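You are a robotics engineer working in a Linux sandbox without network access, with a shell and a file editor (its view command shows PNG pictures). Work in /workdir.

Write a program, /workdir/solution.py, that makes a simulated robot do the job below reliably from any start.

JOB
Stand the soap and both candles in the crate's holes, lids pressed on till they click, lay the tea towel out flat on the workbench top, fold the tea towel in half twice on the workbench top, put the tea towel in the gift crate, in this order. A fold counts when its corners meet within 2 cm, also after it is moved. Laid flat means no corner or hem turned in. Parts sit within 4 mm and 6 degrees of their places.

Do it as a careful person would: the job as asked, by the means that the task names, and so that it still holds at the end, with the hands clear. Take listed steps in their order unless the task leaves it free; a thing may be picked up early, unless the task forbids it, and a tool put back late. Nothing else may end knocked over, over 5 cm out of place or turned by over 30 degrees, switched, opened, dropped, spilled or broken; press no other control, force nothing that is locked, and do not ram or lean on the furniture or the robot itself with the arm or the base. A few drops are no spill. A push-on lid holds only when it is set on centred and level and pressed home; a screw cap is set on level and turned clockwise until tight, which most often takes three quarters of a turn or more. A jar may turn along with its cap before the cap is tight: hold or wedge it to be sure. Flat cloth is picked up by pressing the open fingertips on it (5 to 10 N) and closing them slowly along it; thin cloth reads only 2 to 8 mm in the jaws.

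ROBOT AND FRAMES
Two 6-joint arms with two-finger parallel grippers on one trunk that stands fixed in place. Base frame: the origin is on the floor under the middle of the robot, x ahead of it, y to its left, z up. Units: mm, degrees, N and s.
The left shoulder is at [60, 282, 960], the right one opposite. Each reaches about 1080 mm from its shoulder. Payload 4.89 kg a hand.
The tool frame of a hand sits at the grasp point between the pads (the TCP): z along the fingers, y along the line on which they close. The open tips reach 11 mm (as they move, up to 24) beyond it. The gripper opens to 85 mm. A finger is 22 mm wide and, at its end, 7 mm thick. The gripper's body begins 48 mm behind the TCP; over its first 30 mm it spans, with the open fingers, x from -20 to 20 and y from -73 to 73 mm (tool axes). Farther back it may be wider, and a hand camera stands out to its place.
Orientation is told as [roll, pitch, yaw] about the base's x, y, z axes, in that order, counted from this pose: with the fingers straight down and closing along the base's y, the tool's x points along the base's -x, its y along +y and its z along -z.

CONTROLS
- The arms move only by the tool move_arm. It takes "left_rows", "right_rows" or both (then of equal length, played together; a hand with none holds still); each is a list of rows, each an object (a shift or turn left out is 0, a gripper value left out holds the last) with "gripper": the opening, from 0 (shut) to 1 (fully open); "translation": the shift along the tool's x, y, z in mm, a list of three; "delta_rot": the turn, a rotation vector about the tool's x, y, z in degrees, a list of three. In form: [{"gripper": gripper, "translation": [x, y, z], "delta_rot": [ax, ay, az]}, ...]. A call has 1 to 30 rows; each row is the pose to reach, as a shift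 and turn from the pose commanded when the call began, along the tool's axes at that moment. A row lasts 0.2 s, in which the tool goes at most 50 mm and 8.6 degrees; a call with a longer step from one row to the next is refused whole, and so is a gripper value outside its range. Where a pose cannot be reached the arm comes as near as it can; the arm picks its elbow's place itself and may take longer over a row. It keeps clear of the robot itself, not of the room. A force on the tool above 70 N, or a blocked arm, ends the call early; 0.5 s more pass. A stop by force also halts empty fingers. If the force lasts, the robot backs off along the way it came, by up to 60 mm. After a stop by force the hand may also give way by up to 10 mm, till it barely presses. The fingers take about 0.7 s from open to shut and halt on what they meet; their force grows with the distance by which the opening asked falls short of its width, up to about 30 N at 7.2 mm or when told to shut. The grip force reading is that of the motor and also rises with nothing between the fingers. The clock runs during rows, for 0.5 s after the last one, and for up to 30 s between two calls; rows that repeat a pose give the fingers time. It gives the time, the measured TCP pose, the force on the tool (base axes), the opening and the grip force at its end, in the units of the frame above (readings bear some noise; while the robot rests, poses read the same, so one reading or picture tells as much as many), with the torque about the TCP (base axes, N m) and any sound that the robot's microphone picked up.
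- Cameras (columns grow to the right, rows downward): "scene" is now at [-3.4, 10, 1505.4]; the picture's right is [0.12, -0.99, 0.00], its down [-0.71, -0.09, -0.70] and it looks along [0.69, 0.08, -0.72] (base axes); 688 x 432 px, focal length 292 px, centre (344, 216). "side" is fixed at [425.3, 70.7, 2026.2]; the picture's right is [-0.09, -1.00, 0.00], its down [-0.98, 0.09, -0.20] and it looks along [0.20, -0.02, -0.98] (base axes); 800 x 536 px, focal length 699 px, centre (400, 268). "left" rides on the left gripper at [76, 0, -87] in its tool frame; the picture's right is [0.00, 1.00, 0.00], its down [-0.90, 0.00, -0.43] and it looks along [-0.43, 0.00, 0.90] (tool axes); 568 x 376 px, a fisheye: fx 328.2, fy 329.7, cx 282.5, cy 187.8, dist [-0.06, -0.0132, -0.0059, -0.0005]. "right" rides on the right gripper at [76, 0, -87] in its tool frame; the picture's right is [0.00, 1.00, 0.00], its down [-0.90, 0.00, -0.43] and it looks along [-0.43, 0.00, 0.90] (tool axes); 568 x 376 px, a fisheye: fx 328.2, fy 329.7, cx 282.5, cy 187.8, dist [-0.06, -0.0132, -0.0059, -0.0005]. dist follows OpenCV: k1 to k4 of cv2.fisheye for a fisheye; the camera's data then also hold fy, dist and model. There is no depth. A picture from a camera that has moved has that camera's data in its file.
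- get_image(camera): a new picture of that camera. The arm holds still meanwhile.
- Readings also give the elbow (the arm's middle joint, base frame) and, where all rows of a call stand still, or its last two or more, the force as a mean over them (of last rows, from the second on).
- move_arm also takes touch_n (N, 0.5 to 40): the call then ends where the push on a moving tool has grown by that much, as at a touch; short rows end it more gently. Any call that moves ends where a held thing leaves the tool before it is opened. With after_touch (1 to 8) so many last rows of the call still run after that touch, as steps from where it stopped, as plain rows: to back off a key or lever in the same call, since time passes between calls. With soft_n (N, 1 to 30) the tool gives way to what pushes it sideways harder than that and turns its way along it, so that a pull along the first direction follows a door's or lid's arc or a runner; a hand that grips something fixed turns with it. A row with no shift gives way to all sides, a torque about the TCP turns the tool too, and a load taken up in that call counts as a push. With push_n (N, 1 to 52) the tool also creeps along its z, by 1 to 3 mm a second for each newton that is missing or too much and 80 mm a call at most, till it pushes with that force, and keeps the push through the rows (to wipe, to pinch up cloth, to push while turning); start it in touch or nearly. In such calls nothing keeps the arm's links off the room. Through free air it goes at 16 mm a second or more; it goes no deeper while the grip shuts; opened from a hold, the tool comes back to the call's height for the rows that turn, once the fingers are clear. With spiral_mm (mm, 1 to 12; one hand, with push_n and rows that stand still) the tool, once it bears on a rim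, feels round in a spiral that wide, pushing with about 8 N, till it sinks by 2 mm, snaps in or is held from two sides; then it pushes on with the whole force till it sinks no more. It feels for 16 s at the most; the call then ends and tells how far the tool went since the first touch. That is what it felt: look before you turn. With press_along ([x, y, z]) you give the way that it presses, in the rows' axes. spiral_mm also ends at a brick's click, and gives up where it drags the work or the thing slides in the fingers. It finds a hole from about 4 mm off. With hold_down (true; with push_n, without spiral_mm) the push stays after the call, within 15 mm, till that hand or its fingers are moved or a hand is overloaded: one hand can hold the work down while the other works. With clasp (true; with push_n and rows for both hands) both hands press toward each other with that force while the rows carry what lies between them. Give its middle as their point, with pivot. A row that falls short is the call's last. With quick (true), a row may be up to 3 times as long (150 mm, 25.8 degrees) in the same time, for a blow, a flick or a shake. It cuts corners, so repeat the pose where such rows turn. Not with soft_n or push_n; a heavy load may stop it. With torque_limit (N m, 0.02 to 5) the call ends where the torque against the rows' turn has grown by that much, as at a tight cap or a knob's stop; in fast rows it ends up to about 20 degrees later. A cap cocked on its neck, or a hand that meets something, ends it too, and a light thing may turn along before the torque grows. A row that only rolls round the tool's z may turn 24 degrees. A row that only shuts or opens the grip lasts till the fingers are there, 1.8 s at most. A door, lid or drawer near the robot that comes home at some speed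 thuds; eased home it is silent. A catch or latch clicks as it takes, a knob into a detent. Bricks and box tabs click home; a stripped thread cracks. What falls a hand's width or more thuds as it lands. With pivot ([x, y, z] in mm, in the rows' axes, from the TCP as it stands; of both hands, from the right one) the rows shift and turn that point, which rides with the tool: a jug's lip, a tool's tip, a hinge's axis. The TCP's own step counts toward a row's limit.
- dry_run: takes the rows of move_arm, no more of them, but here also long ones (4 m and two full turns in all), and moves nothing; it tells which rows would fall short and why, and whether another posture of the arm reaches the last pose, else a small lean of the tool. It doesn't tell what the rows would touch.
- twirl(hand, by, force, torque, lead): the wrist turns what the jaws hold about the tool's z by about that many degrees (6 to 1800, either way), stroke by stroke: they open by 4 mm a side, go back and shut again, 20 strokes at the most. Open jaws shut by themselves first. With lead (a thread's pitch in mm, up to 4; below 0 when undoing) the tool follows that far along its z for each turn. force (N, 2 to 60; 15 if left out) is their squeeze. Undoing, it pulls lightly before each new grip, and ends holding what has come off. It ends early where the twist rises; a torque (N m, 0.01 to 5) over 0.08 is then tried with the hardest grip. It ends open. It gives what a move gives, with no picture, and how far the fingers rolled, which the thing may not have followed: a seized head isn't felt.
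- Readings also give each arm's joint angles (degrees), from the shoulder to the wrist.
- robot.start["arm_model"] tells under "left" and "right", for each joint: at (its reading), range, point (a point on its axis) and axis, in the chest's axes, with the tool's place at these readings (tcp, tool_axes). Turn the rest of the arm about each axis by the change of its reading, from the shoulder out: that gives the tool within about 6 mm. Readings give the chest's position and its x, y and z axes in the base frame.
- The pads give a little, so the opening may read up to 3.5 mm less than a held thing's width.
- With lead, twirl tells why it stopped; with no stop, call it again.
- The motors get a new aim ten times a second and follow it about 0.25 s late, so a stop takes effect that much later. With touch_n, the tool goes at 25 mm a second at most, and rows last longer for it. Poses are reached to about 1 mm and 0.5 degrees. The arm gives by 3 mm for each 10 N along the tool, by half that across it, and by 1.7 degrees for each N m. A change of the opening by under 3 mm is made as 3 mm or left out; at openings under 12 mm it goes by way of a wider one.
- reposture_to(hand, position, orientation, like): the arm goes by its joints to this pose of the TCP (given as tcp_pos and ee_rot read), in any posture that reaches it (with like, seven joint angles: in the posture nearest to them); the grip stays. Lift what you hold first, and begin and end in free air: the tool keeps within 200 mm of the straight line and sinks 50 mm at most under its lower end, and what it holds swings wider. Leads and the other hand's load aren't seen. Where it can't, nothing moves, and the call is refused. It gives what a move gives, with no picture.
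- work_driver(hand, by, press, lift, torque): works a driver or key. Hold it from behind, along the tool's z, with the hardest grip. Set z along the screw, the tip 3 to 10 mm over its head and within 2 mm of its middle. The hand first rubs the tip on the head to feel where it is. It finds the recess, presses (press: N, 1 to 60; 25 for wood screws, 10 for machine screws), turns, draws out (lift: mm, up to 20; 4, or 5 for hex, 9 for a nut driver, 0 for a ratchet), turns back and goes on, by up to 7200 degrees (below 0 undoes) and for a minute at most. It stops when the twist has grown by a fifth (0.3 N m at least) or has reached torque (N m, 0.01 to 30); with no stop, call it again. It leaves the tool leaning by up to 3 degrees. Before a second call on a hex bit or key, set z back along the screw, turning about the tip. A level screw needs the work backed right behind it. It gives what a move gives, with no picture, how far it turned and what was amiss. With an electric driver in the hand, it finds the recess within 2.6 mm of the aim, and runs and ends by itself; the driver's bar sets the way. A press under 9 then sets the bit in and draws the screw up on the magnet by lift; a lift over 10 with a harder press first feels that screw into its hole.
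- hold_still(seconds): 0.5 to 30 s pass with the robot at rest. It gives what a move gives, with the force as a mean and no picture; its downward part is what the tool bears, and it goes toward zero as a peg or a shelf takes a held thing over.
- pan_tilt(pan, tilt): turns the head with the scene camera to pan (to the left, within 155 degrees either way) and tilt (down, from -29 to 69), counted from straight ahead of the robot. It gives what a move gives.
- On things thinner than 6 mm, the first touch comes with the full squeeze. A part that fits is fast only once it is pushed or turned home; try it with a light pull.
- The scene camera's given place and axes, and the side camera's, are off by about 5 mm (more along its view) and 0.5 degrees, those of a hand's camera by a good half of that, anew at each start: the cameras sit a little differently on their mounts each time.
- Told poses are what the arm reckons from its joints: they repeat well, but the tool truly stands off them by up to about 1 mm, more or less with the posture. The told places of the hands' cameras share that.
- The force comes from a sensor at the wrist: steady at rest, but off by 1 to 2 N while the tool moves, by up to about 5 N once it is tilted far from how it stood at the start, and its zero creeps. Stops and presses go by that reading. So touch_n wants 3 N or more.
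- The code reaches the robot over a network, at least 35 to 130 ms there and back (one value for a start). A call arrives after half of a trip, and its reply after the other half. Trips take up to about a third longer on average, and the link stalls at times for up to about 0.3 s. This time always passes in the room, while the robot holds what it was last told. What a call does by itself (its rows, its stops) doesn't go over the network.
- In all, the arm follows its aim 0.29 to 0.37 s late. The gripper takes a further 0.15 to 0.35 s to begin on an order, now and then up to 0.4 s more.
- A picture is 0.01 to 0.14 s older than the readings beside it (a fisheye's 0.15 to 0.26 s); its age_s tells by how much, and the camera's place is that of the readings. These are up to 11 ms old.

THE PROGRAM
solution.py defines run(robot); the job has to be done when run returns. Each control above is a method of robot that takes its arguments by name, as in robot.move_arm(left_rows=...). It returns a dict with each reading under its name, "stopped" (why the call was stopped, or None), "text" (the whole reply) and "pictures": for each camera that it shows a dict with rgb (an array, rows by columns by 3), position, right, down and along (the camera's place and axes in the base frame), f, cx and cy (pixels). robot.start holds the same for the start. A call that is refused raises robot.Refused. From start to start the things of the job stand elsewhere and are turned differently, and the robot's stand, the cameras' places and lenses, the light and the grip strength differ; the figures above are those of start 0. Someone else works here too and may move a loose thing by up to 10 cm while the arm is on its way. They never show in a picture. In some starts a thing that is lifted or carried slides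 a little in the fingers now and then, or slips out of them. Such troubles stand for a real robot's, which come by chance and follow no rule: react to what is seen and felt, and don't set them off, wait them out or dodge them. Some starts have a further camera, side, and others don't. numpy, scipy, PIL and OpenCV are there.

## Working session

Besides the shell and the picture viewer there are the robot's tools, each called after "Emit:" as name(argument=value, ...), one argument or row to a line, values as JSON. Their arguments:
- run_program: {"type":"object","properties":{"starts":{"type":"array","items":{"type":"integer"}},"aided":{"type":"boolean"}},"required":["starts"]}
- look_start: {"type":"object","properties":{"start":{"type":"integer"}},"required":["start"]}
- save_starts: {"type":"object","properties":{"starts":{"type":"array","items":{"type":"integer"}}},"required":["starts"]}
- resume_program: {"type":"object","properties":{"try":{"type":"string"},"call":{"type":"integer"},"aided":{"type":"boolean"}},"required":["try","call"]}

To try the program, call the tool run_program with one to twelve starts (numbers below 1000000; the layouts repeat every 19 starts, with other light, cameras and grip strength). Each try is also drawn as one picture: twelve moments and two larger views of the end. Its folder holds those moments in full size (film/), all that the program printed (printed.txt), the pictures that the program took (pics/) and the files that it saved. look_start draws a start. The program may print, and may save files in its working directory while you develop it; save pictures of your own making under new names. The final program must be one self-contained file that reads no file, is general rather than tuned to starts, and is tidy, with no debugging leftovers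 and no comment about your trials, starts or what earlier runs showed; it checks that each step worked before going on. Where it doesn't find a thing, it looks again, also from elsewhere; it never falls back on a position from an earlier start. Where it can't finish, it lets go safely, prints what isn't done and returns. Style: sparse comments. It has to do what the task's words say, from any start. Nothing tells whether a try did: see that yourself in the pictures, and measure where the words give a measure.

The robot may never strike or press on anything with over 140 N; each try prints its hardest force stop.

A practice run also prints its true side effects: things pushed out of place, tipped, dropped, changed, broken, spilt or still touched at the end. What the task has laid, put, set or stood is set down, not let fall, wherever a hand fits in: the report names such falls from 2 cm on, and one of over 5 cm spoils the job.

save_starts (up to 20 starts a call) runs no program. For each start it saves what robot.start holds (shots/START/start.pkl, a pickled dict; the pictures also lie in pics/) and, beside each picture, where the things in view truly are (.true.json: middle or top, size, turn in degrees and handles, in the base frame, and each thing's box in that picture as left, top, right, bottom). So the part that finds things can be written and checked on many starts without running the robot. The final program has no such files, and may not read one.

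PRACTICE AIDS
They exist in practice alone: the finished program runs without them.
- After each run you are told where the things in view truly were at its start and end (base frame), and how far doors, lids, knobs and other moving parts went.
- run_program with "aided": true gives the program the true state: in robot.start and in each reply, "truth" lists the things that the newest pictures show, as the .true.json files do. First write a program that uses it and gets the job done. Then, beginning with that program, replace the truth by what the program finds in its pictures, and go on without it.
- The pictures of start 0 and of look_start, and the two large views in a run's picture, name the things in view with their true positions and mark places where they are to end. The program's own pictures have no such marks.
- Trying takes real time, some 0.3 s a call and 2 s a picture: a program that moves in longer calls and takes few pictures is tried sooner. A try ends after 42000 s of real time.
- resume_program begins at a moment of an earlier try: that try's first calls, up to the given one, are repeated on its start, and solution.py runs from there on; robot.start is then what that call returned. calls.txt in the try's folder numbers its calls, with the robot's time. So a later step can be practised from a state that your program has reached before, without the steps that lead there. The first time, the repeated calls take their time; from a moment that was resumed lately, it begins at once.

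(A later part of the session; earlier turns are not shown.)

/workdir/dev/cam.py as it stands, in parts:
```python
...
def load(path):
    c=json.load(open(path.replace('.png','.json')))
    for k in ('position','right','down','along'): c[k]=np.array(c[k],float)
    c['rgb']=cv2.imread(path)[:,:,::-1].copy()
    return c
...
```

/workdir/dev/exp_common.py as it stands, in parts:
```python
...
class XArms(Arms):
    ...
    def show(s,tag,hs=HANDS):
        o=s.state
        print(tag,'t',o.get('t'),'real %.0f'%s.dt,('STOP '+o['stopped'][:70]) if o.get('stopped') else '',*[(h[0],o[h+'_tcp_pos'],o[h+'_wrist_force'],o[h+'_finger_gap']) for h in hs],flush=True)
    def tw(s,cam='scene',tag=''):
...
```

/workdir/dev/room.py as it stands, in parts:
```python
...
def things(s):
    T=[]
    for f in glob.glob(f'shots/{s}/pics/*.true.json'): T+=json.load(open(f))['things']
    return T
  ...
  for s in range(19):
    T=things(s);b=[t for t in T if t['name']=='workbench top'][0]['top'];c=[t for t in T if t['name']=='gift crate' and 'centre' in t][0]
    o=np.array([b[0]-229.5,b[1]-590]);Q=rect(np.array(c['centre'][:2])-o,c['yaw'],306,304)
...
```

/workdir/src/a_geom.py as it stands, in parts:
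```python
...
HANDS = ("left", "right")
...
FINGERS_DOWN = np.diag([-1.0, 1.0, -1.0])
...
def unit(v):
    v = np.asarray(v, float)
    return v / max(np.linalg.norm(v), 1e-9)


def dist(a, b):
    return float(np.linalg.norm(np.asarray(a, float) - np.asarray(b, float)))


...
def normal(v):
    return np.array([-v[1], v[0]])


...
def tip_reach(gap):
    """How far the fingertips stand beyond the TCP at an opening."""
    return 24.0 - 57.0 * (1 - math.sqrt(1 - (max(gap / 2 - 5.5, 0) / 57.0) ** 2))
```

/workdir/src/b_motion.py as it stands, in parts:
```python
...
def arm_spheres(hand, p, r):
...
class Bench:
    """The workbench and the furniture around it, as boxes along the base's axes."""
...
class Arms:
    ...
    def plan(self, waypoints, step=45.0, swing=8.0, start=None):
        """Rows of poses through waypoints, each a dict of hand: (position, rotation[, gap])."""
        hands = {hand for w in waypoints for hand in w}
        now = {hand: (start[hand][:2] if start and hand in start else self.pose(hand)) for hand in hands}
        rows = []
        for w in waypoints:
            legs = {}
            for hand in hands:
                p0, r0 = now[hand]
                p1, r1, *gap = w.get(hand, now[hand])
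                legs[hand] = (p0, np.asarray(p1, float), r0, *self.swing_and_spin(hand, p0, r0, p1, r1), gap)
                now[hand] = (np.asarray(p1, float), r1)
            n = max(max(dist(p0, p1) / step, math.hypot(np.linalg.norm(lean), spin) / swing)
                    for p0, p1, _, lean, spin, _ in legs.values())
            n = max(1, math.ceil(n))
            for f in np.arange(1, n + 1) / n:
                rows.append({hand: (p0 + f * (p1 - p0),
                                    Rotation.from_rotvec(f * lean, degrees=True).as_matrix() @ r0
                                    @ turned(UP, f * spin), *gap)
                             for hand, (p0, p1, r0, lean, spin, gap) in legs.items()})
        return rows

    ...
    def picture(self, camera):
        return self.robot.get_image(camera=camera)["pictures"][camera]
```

View /workdir/viz/m.png

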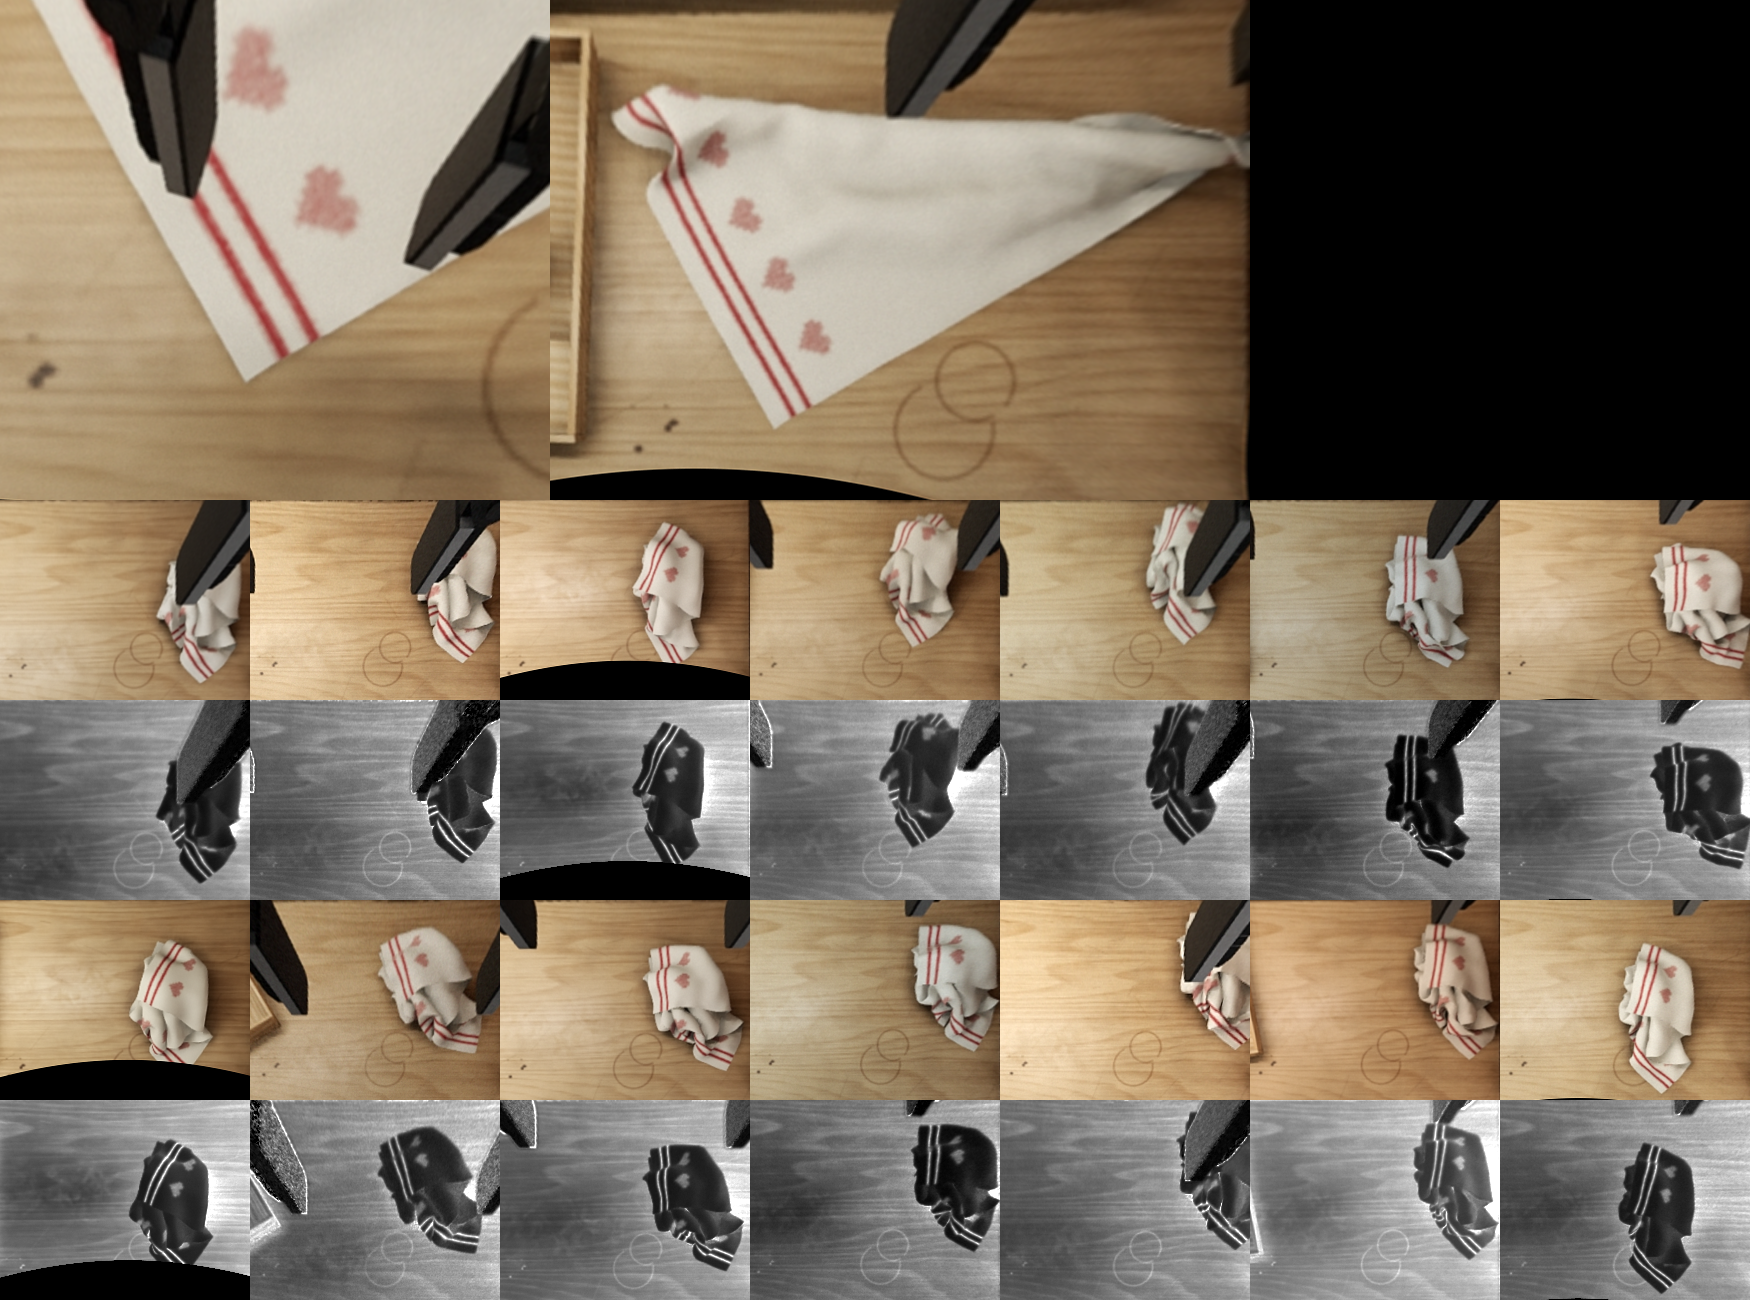

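```bash
cd /workdir; cat > src/c_camera.py <<'E'
# ---------------------------------------------------------------- pictures

class Shot:
    """A picture with its camera, and what of the robot stands in its way."""

    def __init__(self, data, poses=None, gaps=None, hand=None, mount=None):
        self.rgb = np.ascontiguousarray(data["rgb"][..., :3])
        self.origin = np.array(data["position"], float)
        self.axes = np.column_stack([unit(data[k]) for k in ("right", "down", "along")])
        self.focal = np.array([data["f"], data.get("fy", data["f"])], float)
        self.centre = np.array([data["cx"], data["cy"]], float)
        self.lens = np.array(data["dist"], float) if data.get("model") == "fisheye" else None
        self.poses, self.gaps, self.hand = poses or {}, gaps or {}, hand
        self.told = self.origin, self.axes
        self._clear = None
        if mount is not None:
            self.remount(mount)

    def remount(self, mount):
        """Corrects the camera's place by a shift (mm) and a turn (degrees) in its own axes."""
        origin, axes = self.told
        self.origin = origin + axes @ mount[:3]
        self.axes = axes @ Rotation.from_rotvec(mount[3:], degrees=True).as_matrix()

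    def bent(self, angle):
        a2 = angle ** 2
        return 1 + a2 * (self.lens[0] + a2 * (self.lens[1] + a2 * (self.lens[2] + a2 * self.lens[3])))

    def pixels(self, points):
        d = (np.asarray(points, float) - self.origin) @ self.axes
        if self.lens is None:
            scale = 1 / np.maximum(d[..., 2], 1e-3)
        else:
            off = np.hypot(d[..., 0], d[..., 1]) + 1e-9
            angle = np.arctan2(off, d[..., 2])
            held = np.minimum(angle, 1.25)
            scale = (held * self.bent(held) + angle - held) / off
        return self.centre + self.focal * d[..., :2] * scale[..., None]

    def rays(self, pixels):
        q = (np.asarray(pixels, float) - self.centre) / self.focal
        if self.lens is None:
            d = np.concatenate([q, np.ones_like(q[..., :1])], -1)
        else:
            off = np.linalg.norm(q, axis=-1, keepdims=True) + 1e-9
            angle = off
            for _ in range(8):
                angle = np.minimum(off / self.bent(angle), 1.3)
            d = np.concatenate([q / off * np.sin(angle), np.cos(angle)], -1)
        return d / np.linalg.norm(d, axis=-1, keepdims=True) @ self.axes.T

    def on_level(self, pixels, z):
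        d = self.rays(pixels)
        return self.origin + d * ((z - self.origin[2]) / np.minimum(d[..., 2:], -1e-6))

    def clear(self):
        """Mask of the pixels that the robot does not hide."""
        if self._clear is not None:
            return self._clear
        h, w = self.rgb.shape[:2]
        hidden = np.zeros((h, w), np.uint8)
        for hand, (p, r) in self.poses.items():
            balls = None if hand == self.hand else arm_spheres(hand, p, r)
            if balls is None:
                continue
            reach = self.gaps[hand] / 2 + 5
            tips = [[*(p + s * reach * r[:, 1] + t * r[:, 2]), 14] for s in (-1, 1) for t in (-35, -20, -5, 10)]
            for *c, radius in np.vstack([balls, tips]):
                away = c - self.origin
                if away @ self.axes[:, 2] < 0.2 * np.linalg.norm(away):
                    continue
                u = unit(np.cross(away, [0.6, 0.0, 0.8]))
                t = np.linspace(0, 2 * np.pi, 16)[:, None]
                ring = c + 1.12 * radius * (np.cos(t) * u + np.sin(t) * np.cross(unit(away), u))
                cv2.fillConvexPoly(hidden, np.clip(self.pixels(ring), -4000, 4000).astype(np.int32), 1)
        if self.hand:
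            p, r = self.poses[self.hand]
            gap = self.gaps[self.hand]
            grid = np.dstack(np.meshgrid(np.arange(w), np.arange(h)))
            d, o = self.rays(grid) @ r, (self.origin - p) @ r
            for x in (13.0, 0.0, -13.0):
                t = (x - o[0]) / np.minimum(d[..., 0], -1e-6)
                y, back = abs(o[1] + t * d[..., 1]), tip_reach(gap) + 4 - (o[2] + t * d[..., 2])
                outer = gap / 2 + 14 + np.clip(back - 10, 0, None) * 0.8
                hidden[(back > 0) & (y < outer) & ((y > gap / 2 - 3.5) | (back > 62))] = 1
            hidden[d @ r.T @ self.axes[:, 2] < 0.52] = 1
        self._clear = hidden == 0
        return self._clear


class TopView:
    """A picture redrawn from straight above on the level z; rows run along x, columns along y."""

    def __init__(self, shot, low, high, z, step=1.0):
        self.shot, self.low, self.z, self.step = shot, np.array(low, float), z, step
        self.x, self.y = np.meshgrid(np.arange(low[0], high[0], step), np.arange(low[1], high[1], step),
                                     indexing="ij")
        uv = shot.pixels(np.dstack([self.x, self.y, np.full_like(self.x, z)])).astype(np.float32)
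        self.rgb = cv2.remap(shot.rgb, uv, None, cv2.INTER_CUBIC).astype(np.float32)
        self.seen = cv2.remap(shot.clear().astype(np.uint8) * 255, uv, None, cv2.INTER_LINEAR) > 250

    def place(self, cells):
        return self.low + self.step * np.asarray(cells, float)

    def sample(self, layer, xy):
        cells = (np.asarray(xy, float) - self.low) / self.step
        return ndimage.map_coordinates(np.asarray(layer, np.float32), np.moveaxis(cells, -1, 0), order=1)

    def logs(self, blur):
        return np.log(cv2.GaussianBlur(self.rgb, (0, 0), blur / self.step).clip(0) + 6)


def disc(radius):
    return cv2.getStructuringElement(cv2.MORPH_ELLIPSE, (2 * radius + 1, 2 * radius + 1))


def opened(mask, radius):
    return cv2.morphologyEx(mask.astype(np.uint8), cv2.MORPH_OPEN, disc(radius)) > 0


def closed(mask, radius):
    return cv2.morphologyEx(mask.astype(np.uint8), cv2.MORPH_CLOSE, disc(radius)) > 0


def grown(mask, radius):
    return cv2.dilate(mask.astype(np.uint8), disc(radius)) > 0


def local_mean(values, where, sigma):
    """Mean of the values at the nearest places that count."""
    size = values.shape[::-1]
    small = [cv2.resize(a.astype(np.float32), None, fx=0.25, fy=0.25, interpolation=cv2.INTER_AREA)
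             for a in (values * where, where)]
    total, weight = (cv2.GaussianBlur(a, (0, 0), sigma / 4) + 0.01 * cv2.GaussianBlur(a, (0, 0), sigma)
                     + 1e-5 * a.mean() for a in small)
    return cv2.resize(total / np.maximum(weight, 1e-12), size)


def fit_line(points):
    middle = points.mean(0)
    return middle, np.linalg.svd(points - middle, full_matrices=False)[2][0]


def crossing(p, d, q, e):
    return p + d * (normal(e) @ (q - p)) / (normal(e) @ d)


E
cat > src/f_cloth.py <<'E'
# ---------------------------------------------------------------- seeing the towel

TOWEL_LONG, TOWEL_SHORT = 500.0, 300.0
STRIPES = (17.5, 31.5)


class Corner:
    """A point of the outline; at a true corner, hem and edge lead along the short and the long side."""

    def __init__(self, tip, inward, hem=None, edge=None, runs=(0.0, 0.0)):
        self.tip, self.inward, self.hem, self.edge = tip, inward, hem, edge
        self.hem_run, self.edge_run = runs
        self.true = hem is not None


class Cloth:
    """The towel as one picture shows it on the bench."""

    def __init__(self, shot, bench, z=None, in_crate=False):
        z = bench.top + 1 if z is None else z
        view = self.view = TopView(shot, (bench.front - 30, bench.right - 20), (bench.back, bench.left - 180), z)
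        o = shot.origin
        past_ledge = view.x + np.minimum(o[0] - view.x, 0) * 85 / (o[2] - z)
        past_ledge = np.maximum(past_ledge, view.x + (o[0] - view.x) * 115 / (o[2] - z))
        self.seen = (view.seen & (view.x > bench.front + 5) & (view.y > bench.right + 4)
                     & (past_ledge < bench.ledge - 3) & (view.x < bench.back - 35))
        logs = view.logs(0.9)
        r, g, b = np.moveaxis(logs, -1, 0)
        self.light = logs.mean(2)
        self.mask = self.segment(g - b, r - g)
        self.found = self.mask is not None
        self.outline, self.corners = np.zeros((0, 2)), []
        if not self.found:
            return
        self.red = (r - g) - np.median((r - g)[self.mask])
        self.area = float(self.mask.sum())
        self.points = view.place(np.argwhere(self.mask)[::7])
        self.middle = self.points.mean(0)
        contour = max(cv2.findContours(self.mask.astype(np.uint8), cv2.RETR_EXTERNAL, cv2.CHAIN_APPROX_NONE)[0],
                      key=len)[:, 0, ::-1]
        self.trace(view.place(contour))
        self.corners = self.find_corners()

    def segment(self, yellow, red):
        """The towel, print and all, is less yellow than the wood."""
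        if self.seen.sum() < 3000:
            return None
        lit = self.seen & (self.light > np.median(self.light[self.seen]) - 0.75)
        tinted = (red < np.percentile(red[lit], 2) - 0.06) | (yellow < -0.14)
        lit &= ~tinted
        smooth = cv2.medianBlur(yellow, 5)
        bright = lit & (self.light > np.median(self.light[lit]) - 0.15)
        white = np.percentile(smooth[opened(bright, 3)], 1.5)
        wood = np.percentile(smooth[lit], 85)
        if wood - white < 0.12:
            return None
        sure_wood = lit & ~grown(smooth < white + 0.33 * (wood - white), 5)
        mask = smooth < white + 0.25 * (wood - white)
        for _ in range(2):
            core = opened(mask & lit, 3)
            if not core.any():
                return None
            level = 0.5 * (local_mean(yellow, core, 20) + local_mean(yellow, sure_wood, 14))
            mask = lit & (yellow < level)
            sure_wood = lit & ~grown(opened(mask, 2), 4)
        printed = self.seen & (red > np.median(red[core]) + 0.3) & (yellow < level)
        labels, count = ndimage.label(opened(closed(mask | printed, 2), 1))
        if not count:
            return None
        index = np.arange(1, count + 1)
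        worth = ndimage.sum(core, labels, index) + 20 * ndimage.sum(printed, labels, index)
        mask = ndimage.binary_fill_holes(labels == index[np.argmax(worth)])
        return mask if mask.sum() > 1500 else None

    def trace(self, contour):
        """Keeps the outline with a point every millimetre, and which of it is really seen."""
        smooth = ndimage.gaussian_filter1d(contour, 1.0, axis=0, mode="wrap")
        loop = np.vstack([smooth, smooth[:1]])
        run = np.concatenate([[0], np.cumsum(np.linalg.norm(np.diff(loop, axis=0), axis=1))])
        self.outline = np.column_stack([np.interp(np.arange(0, run[-1], 1.0), run, loop[:, k]) for k in (0, 1)])
        self.real = self.view.sample(grown(~self.seen, 2), self.outline) < 0.5

    def covers(self, xy):
        return self.view.sample(self.mask, xy) > 0.5

    def along(self, i, first, last):
        return (i + np.arange(first, last, 1 if last > first else -1)) % len(self.outline)

    def straight_run(self, i, way):
        """How far the outline goes on from its point i without a kink or bend."""
        path = self.outline[self.along(i, way * 6, way * min(640, len(self.outline) // 2))]
        if len(path) < 40:
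            return 0.0
        steps = path[24:] - path[:-24]
        course = np.unwrap(np.arctan2(steps[:, 1], steps[:, 0]))
        kink = np.concatenate([np.zeros(min(16, len(course))), abs(course[16:] - course[:-16])])
        bad = (abs(course - np.median(course[:40])) > 0.5) | (kink > 0.33)
        return dist(self.outline[i], path[(np.argmax(bad) if bad.any() else len(course) - 1) + 16])

    def stripe_score(self, tip, hem, edge):
        across = normal(hem) * np.sign(normal(hem) @ edge)
        offsets = np.arange(0, 46.0)
        skew = edge / max(edge @ across, 0.5)
        grid = tip + offsets[:, None, None] * skew + np.arange(5, 26.0, 2)[None, :, None] * hem
        profile = self.view.sample(np.where(self.mask, self.red, 0), grid).mean(1)
        best = 0.0
        for shift in np.arange(-4, 4.1, 1.0):
            for scale in (0.85, 1.0, 1.12):
                first, second, between, rim = np.interp(
                    shift + scale * np.array([*STRIPES, np.mean(STRIPES), 8.0]), offsets, profile)
                best = max(best, min(first, second) - max(between, rim))
        return best

    def find_corners(self):
        p = self.outline
        if len(p) < 150:
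            return []
        a, b = np.roll(p, 20, 0) - p, np.roll(p, -20, 0) - p
        angle = np.degrees(abs(np.arctan2(a[:, 0] * b[:, 1] - a[:, 1] * b[:, 0], (a * b).sum(1))))
        angle[~self.covers(p + 0.3 * (a + b))] = 180
        corners = []
        for i in np.flatnonzero((angle < 125) & (angle == ndimage.minimum_filter1d(angle, 41, mode="wrap"))):
            if not self.real[self.along(i, -26, 26)].all():
                continue
            sides = []
            for way in (1, -1):
                run = self.straight_run(i, way)
                middle, d = fit_line(p[self.along(i, way * 6, way * int(np.clip(run - 15, 28, 60)))])
                sides.append((middle, d * np.sign(d @ (middle - p[i])), run))
            (m1, d1, run1), (m2, d2, run2) = sides
            corner = Corner(p[i], unit(d1 + d2))
            if abs(d1 @ d2) < 0.45 and dist(crossing(m1, d1, m2, d2), p[i]) < 8:
                tip = crossing(m1, d1, m2, d2)
                one, two = self.stripe_score(tip, d1, d2), self.stripe_score(tip, d2, d1)
                if max(one, two) > 0.08:
                    corner = (Corner(tip, unit(d1 + d2), d1, d2, (run1, run2)) if one > two
                              else Corner(tip, unit(d1 + d2), d2, d1, (run2, run1)))
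            corners.append(corner)
        return corners

    def end_toward(self, way):
        """The corner, or else the point of the outline, that lies farthest in a direction."""
        tip = self.outline[np.argmax(np.where(self.real, self.outline @ way, -1e9))]
        for corner in self.corners:
            if corner.true and (tip - corner.tip) @ way < 25:
                return corner
        return Corner(tip, unit(self.points[np.linalg.norm(self.points - tip, axis=1) < 55].mean(0) - tip))


E
cat > dev/lib.py <<'E'
import glob,json,pickle,sys,os
sys.path.insert(0,'/workdir/dev')
exec(''.join(open(f).read() for f in sorted(glob.glob('/workdir/src/[a-z]_*.py'))))
from room import things
def rot_of(r): return Rotation.from_euler('xyz',r,degrees=True).as_matrix()@FINGERS_DOWN
def start_shot(s,cam):
    st=pickle.load(open(f'/workdir/shots/{s}/start.pkl','rb'))
    poses={h:(np.array(st[h+'_tcp_pos']),rot_of(st[h+'_ee_rot'])) for h in HANDS}
    return Shot(st['pictures'][cam],poses,{h:st[h+'_finger_gap'] for h in HANDS},cam if cam in HANDS else None)
def true_bench(s):
    b=[t for t in things(s%19) if t['name']=='workbench top'][0]['top']
    return Bench(b[0]-229.5,b[1]-590,740.0)
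def file_shot(path,gap=85):
    c=json.load(open(path.replace('.png','.json'))); c['rgb']=cv2.imread(path)[:,:,::-1].copy()
    cam=path.split('_')[-1][:-4]
    if cam not in HANDS: return Shot(c)
    A=np.column_stack([c[k] for k in('right','down','along')]); M=np.array([[0,1,0],[-.9025,0,-.4307],[-.4307,0,.9025]]).T
    R=A@M.T; p=np.array(c['position'])-R@[76,0,-87]
    return Shot(c,{cam:(p,R)},{cam:gap},cam)
def draw_cloth(cl,marks=(),ymax=760):
    v=cl.view; im=v.rgb.clip(0,255).astype(np.uint8).copy(); im[~cl.seen]//=2
    f=lambda p:tuple(int(round(t)) for t in ((np.array(p[:2])-v.low)/v.step)[::-1])
    if cl.found:
        for p,r in zip(cl.outline[::2],cl.real[::2]): cv2.circle(im,f(p),0,(0,160,0) if r else (255,0,255))
        for c in cl.corners:
            cv2.circle(im,f(c.tip),5,(0,0,255) if c.true else (255,255,0),1)
            if c.true:
                cv2.line(im,f(c.tip),f(c.tip+c.hem*c.hem_run),(255,0,0)); cv2.line(im,f(c.tip),f(c.tip+c.edge*c.edge_run),(0,0,255))
    for m in marks: cv2.drawMarker(im,f(m),(0,255,255),0,8)
    return np.ascontiguousarray(im[:,:ymax][::-1,::-1])
def sheet(ims,cols,path='/workdir/viz/m.png',labels=None,scale=1):
    h=max(i.shape[0] for i in ims);w=max(i.shape[1] for i in ims)
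    W=np.zeros((h*((len(ims)+cols-1)//cols),w*min(cols,len(ims)),3),np.uint8)
    for k,i in enumerate(ims):
        W[k//cols*h:k//cols*h+i.shape[0],k%cols*w:k%cols*w+i.shape[1]]=i
        if labels: cv2.putText(W,str(labels[k]),(k%cols*w+4,k//cols*h+18),0,0.55/min(scale,1),(0,255,255),1 if scale>0.7 else 2)
    if scale!=1: W=cv2.resize(W,None,fx=scale,fy=scale,interpolation=cv2.INTER_AREA if scale<1 else cv2.INTER_CUBIC)
    cv2.imwrite(path,W[:,:,::-1])
E
python3 - <<'E'
exec(open('dev/lib.py').read())
import time
ims=[]
for s in range(19):
    t=time.time(); cl=Cloth(start_shot(s,'right'),true_bench(s))
    T=[t for t in things(s) if t['name']=='tea towel'][0]['own_corners']
    ims.append(draw_cloth(cl,T,400))
print(time.time()-t)
ims.append(draw_cloth(Cloth(file_shot('runs/008_start7/pics/036_left.png'),true_bench(7)),ymax=400))
sheet(ims,5,labels=range(20),scale=0.9)
E
```

```text
0.15072226524353027
```

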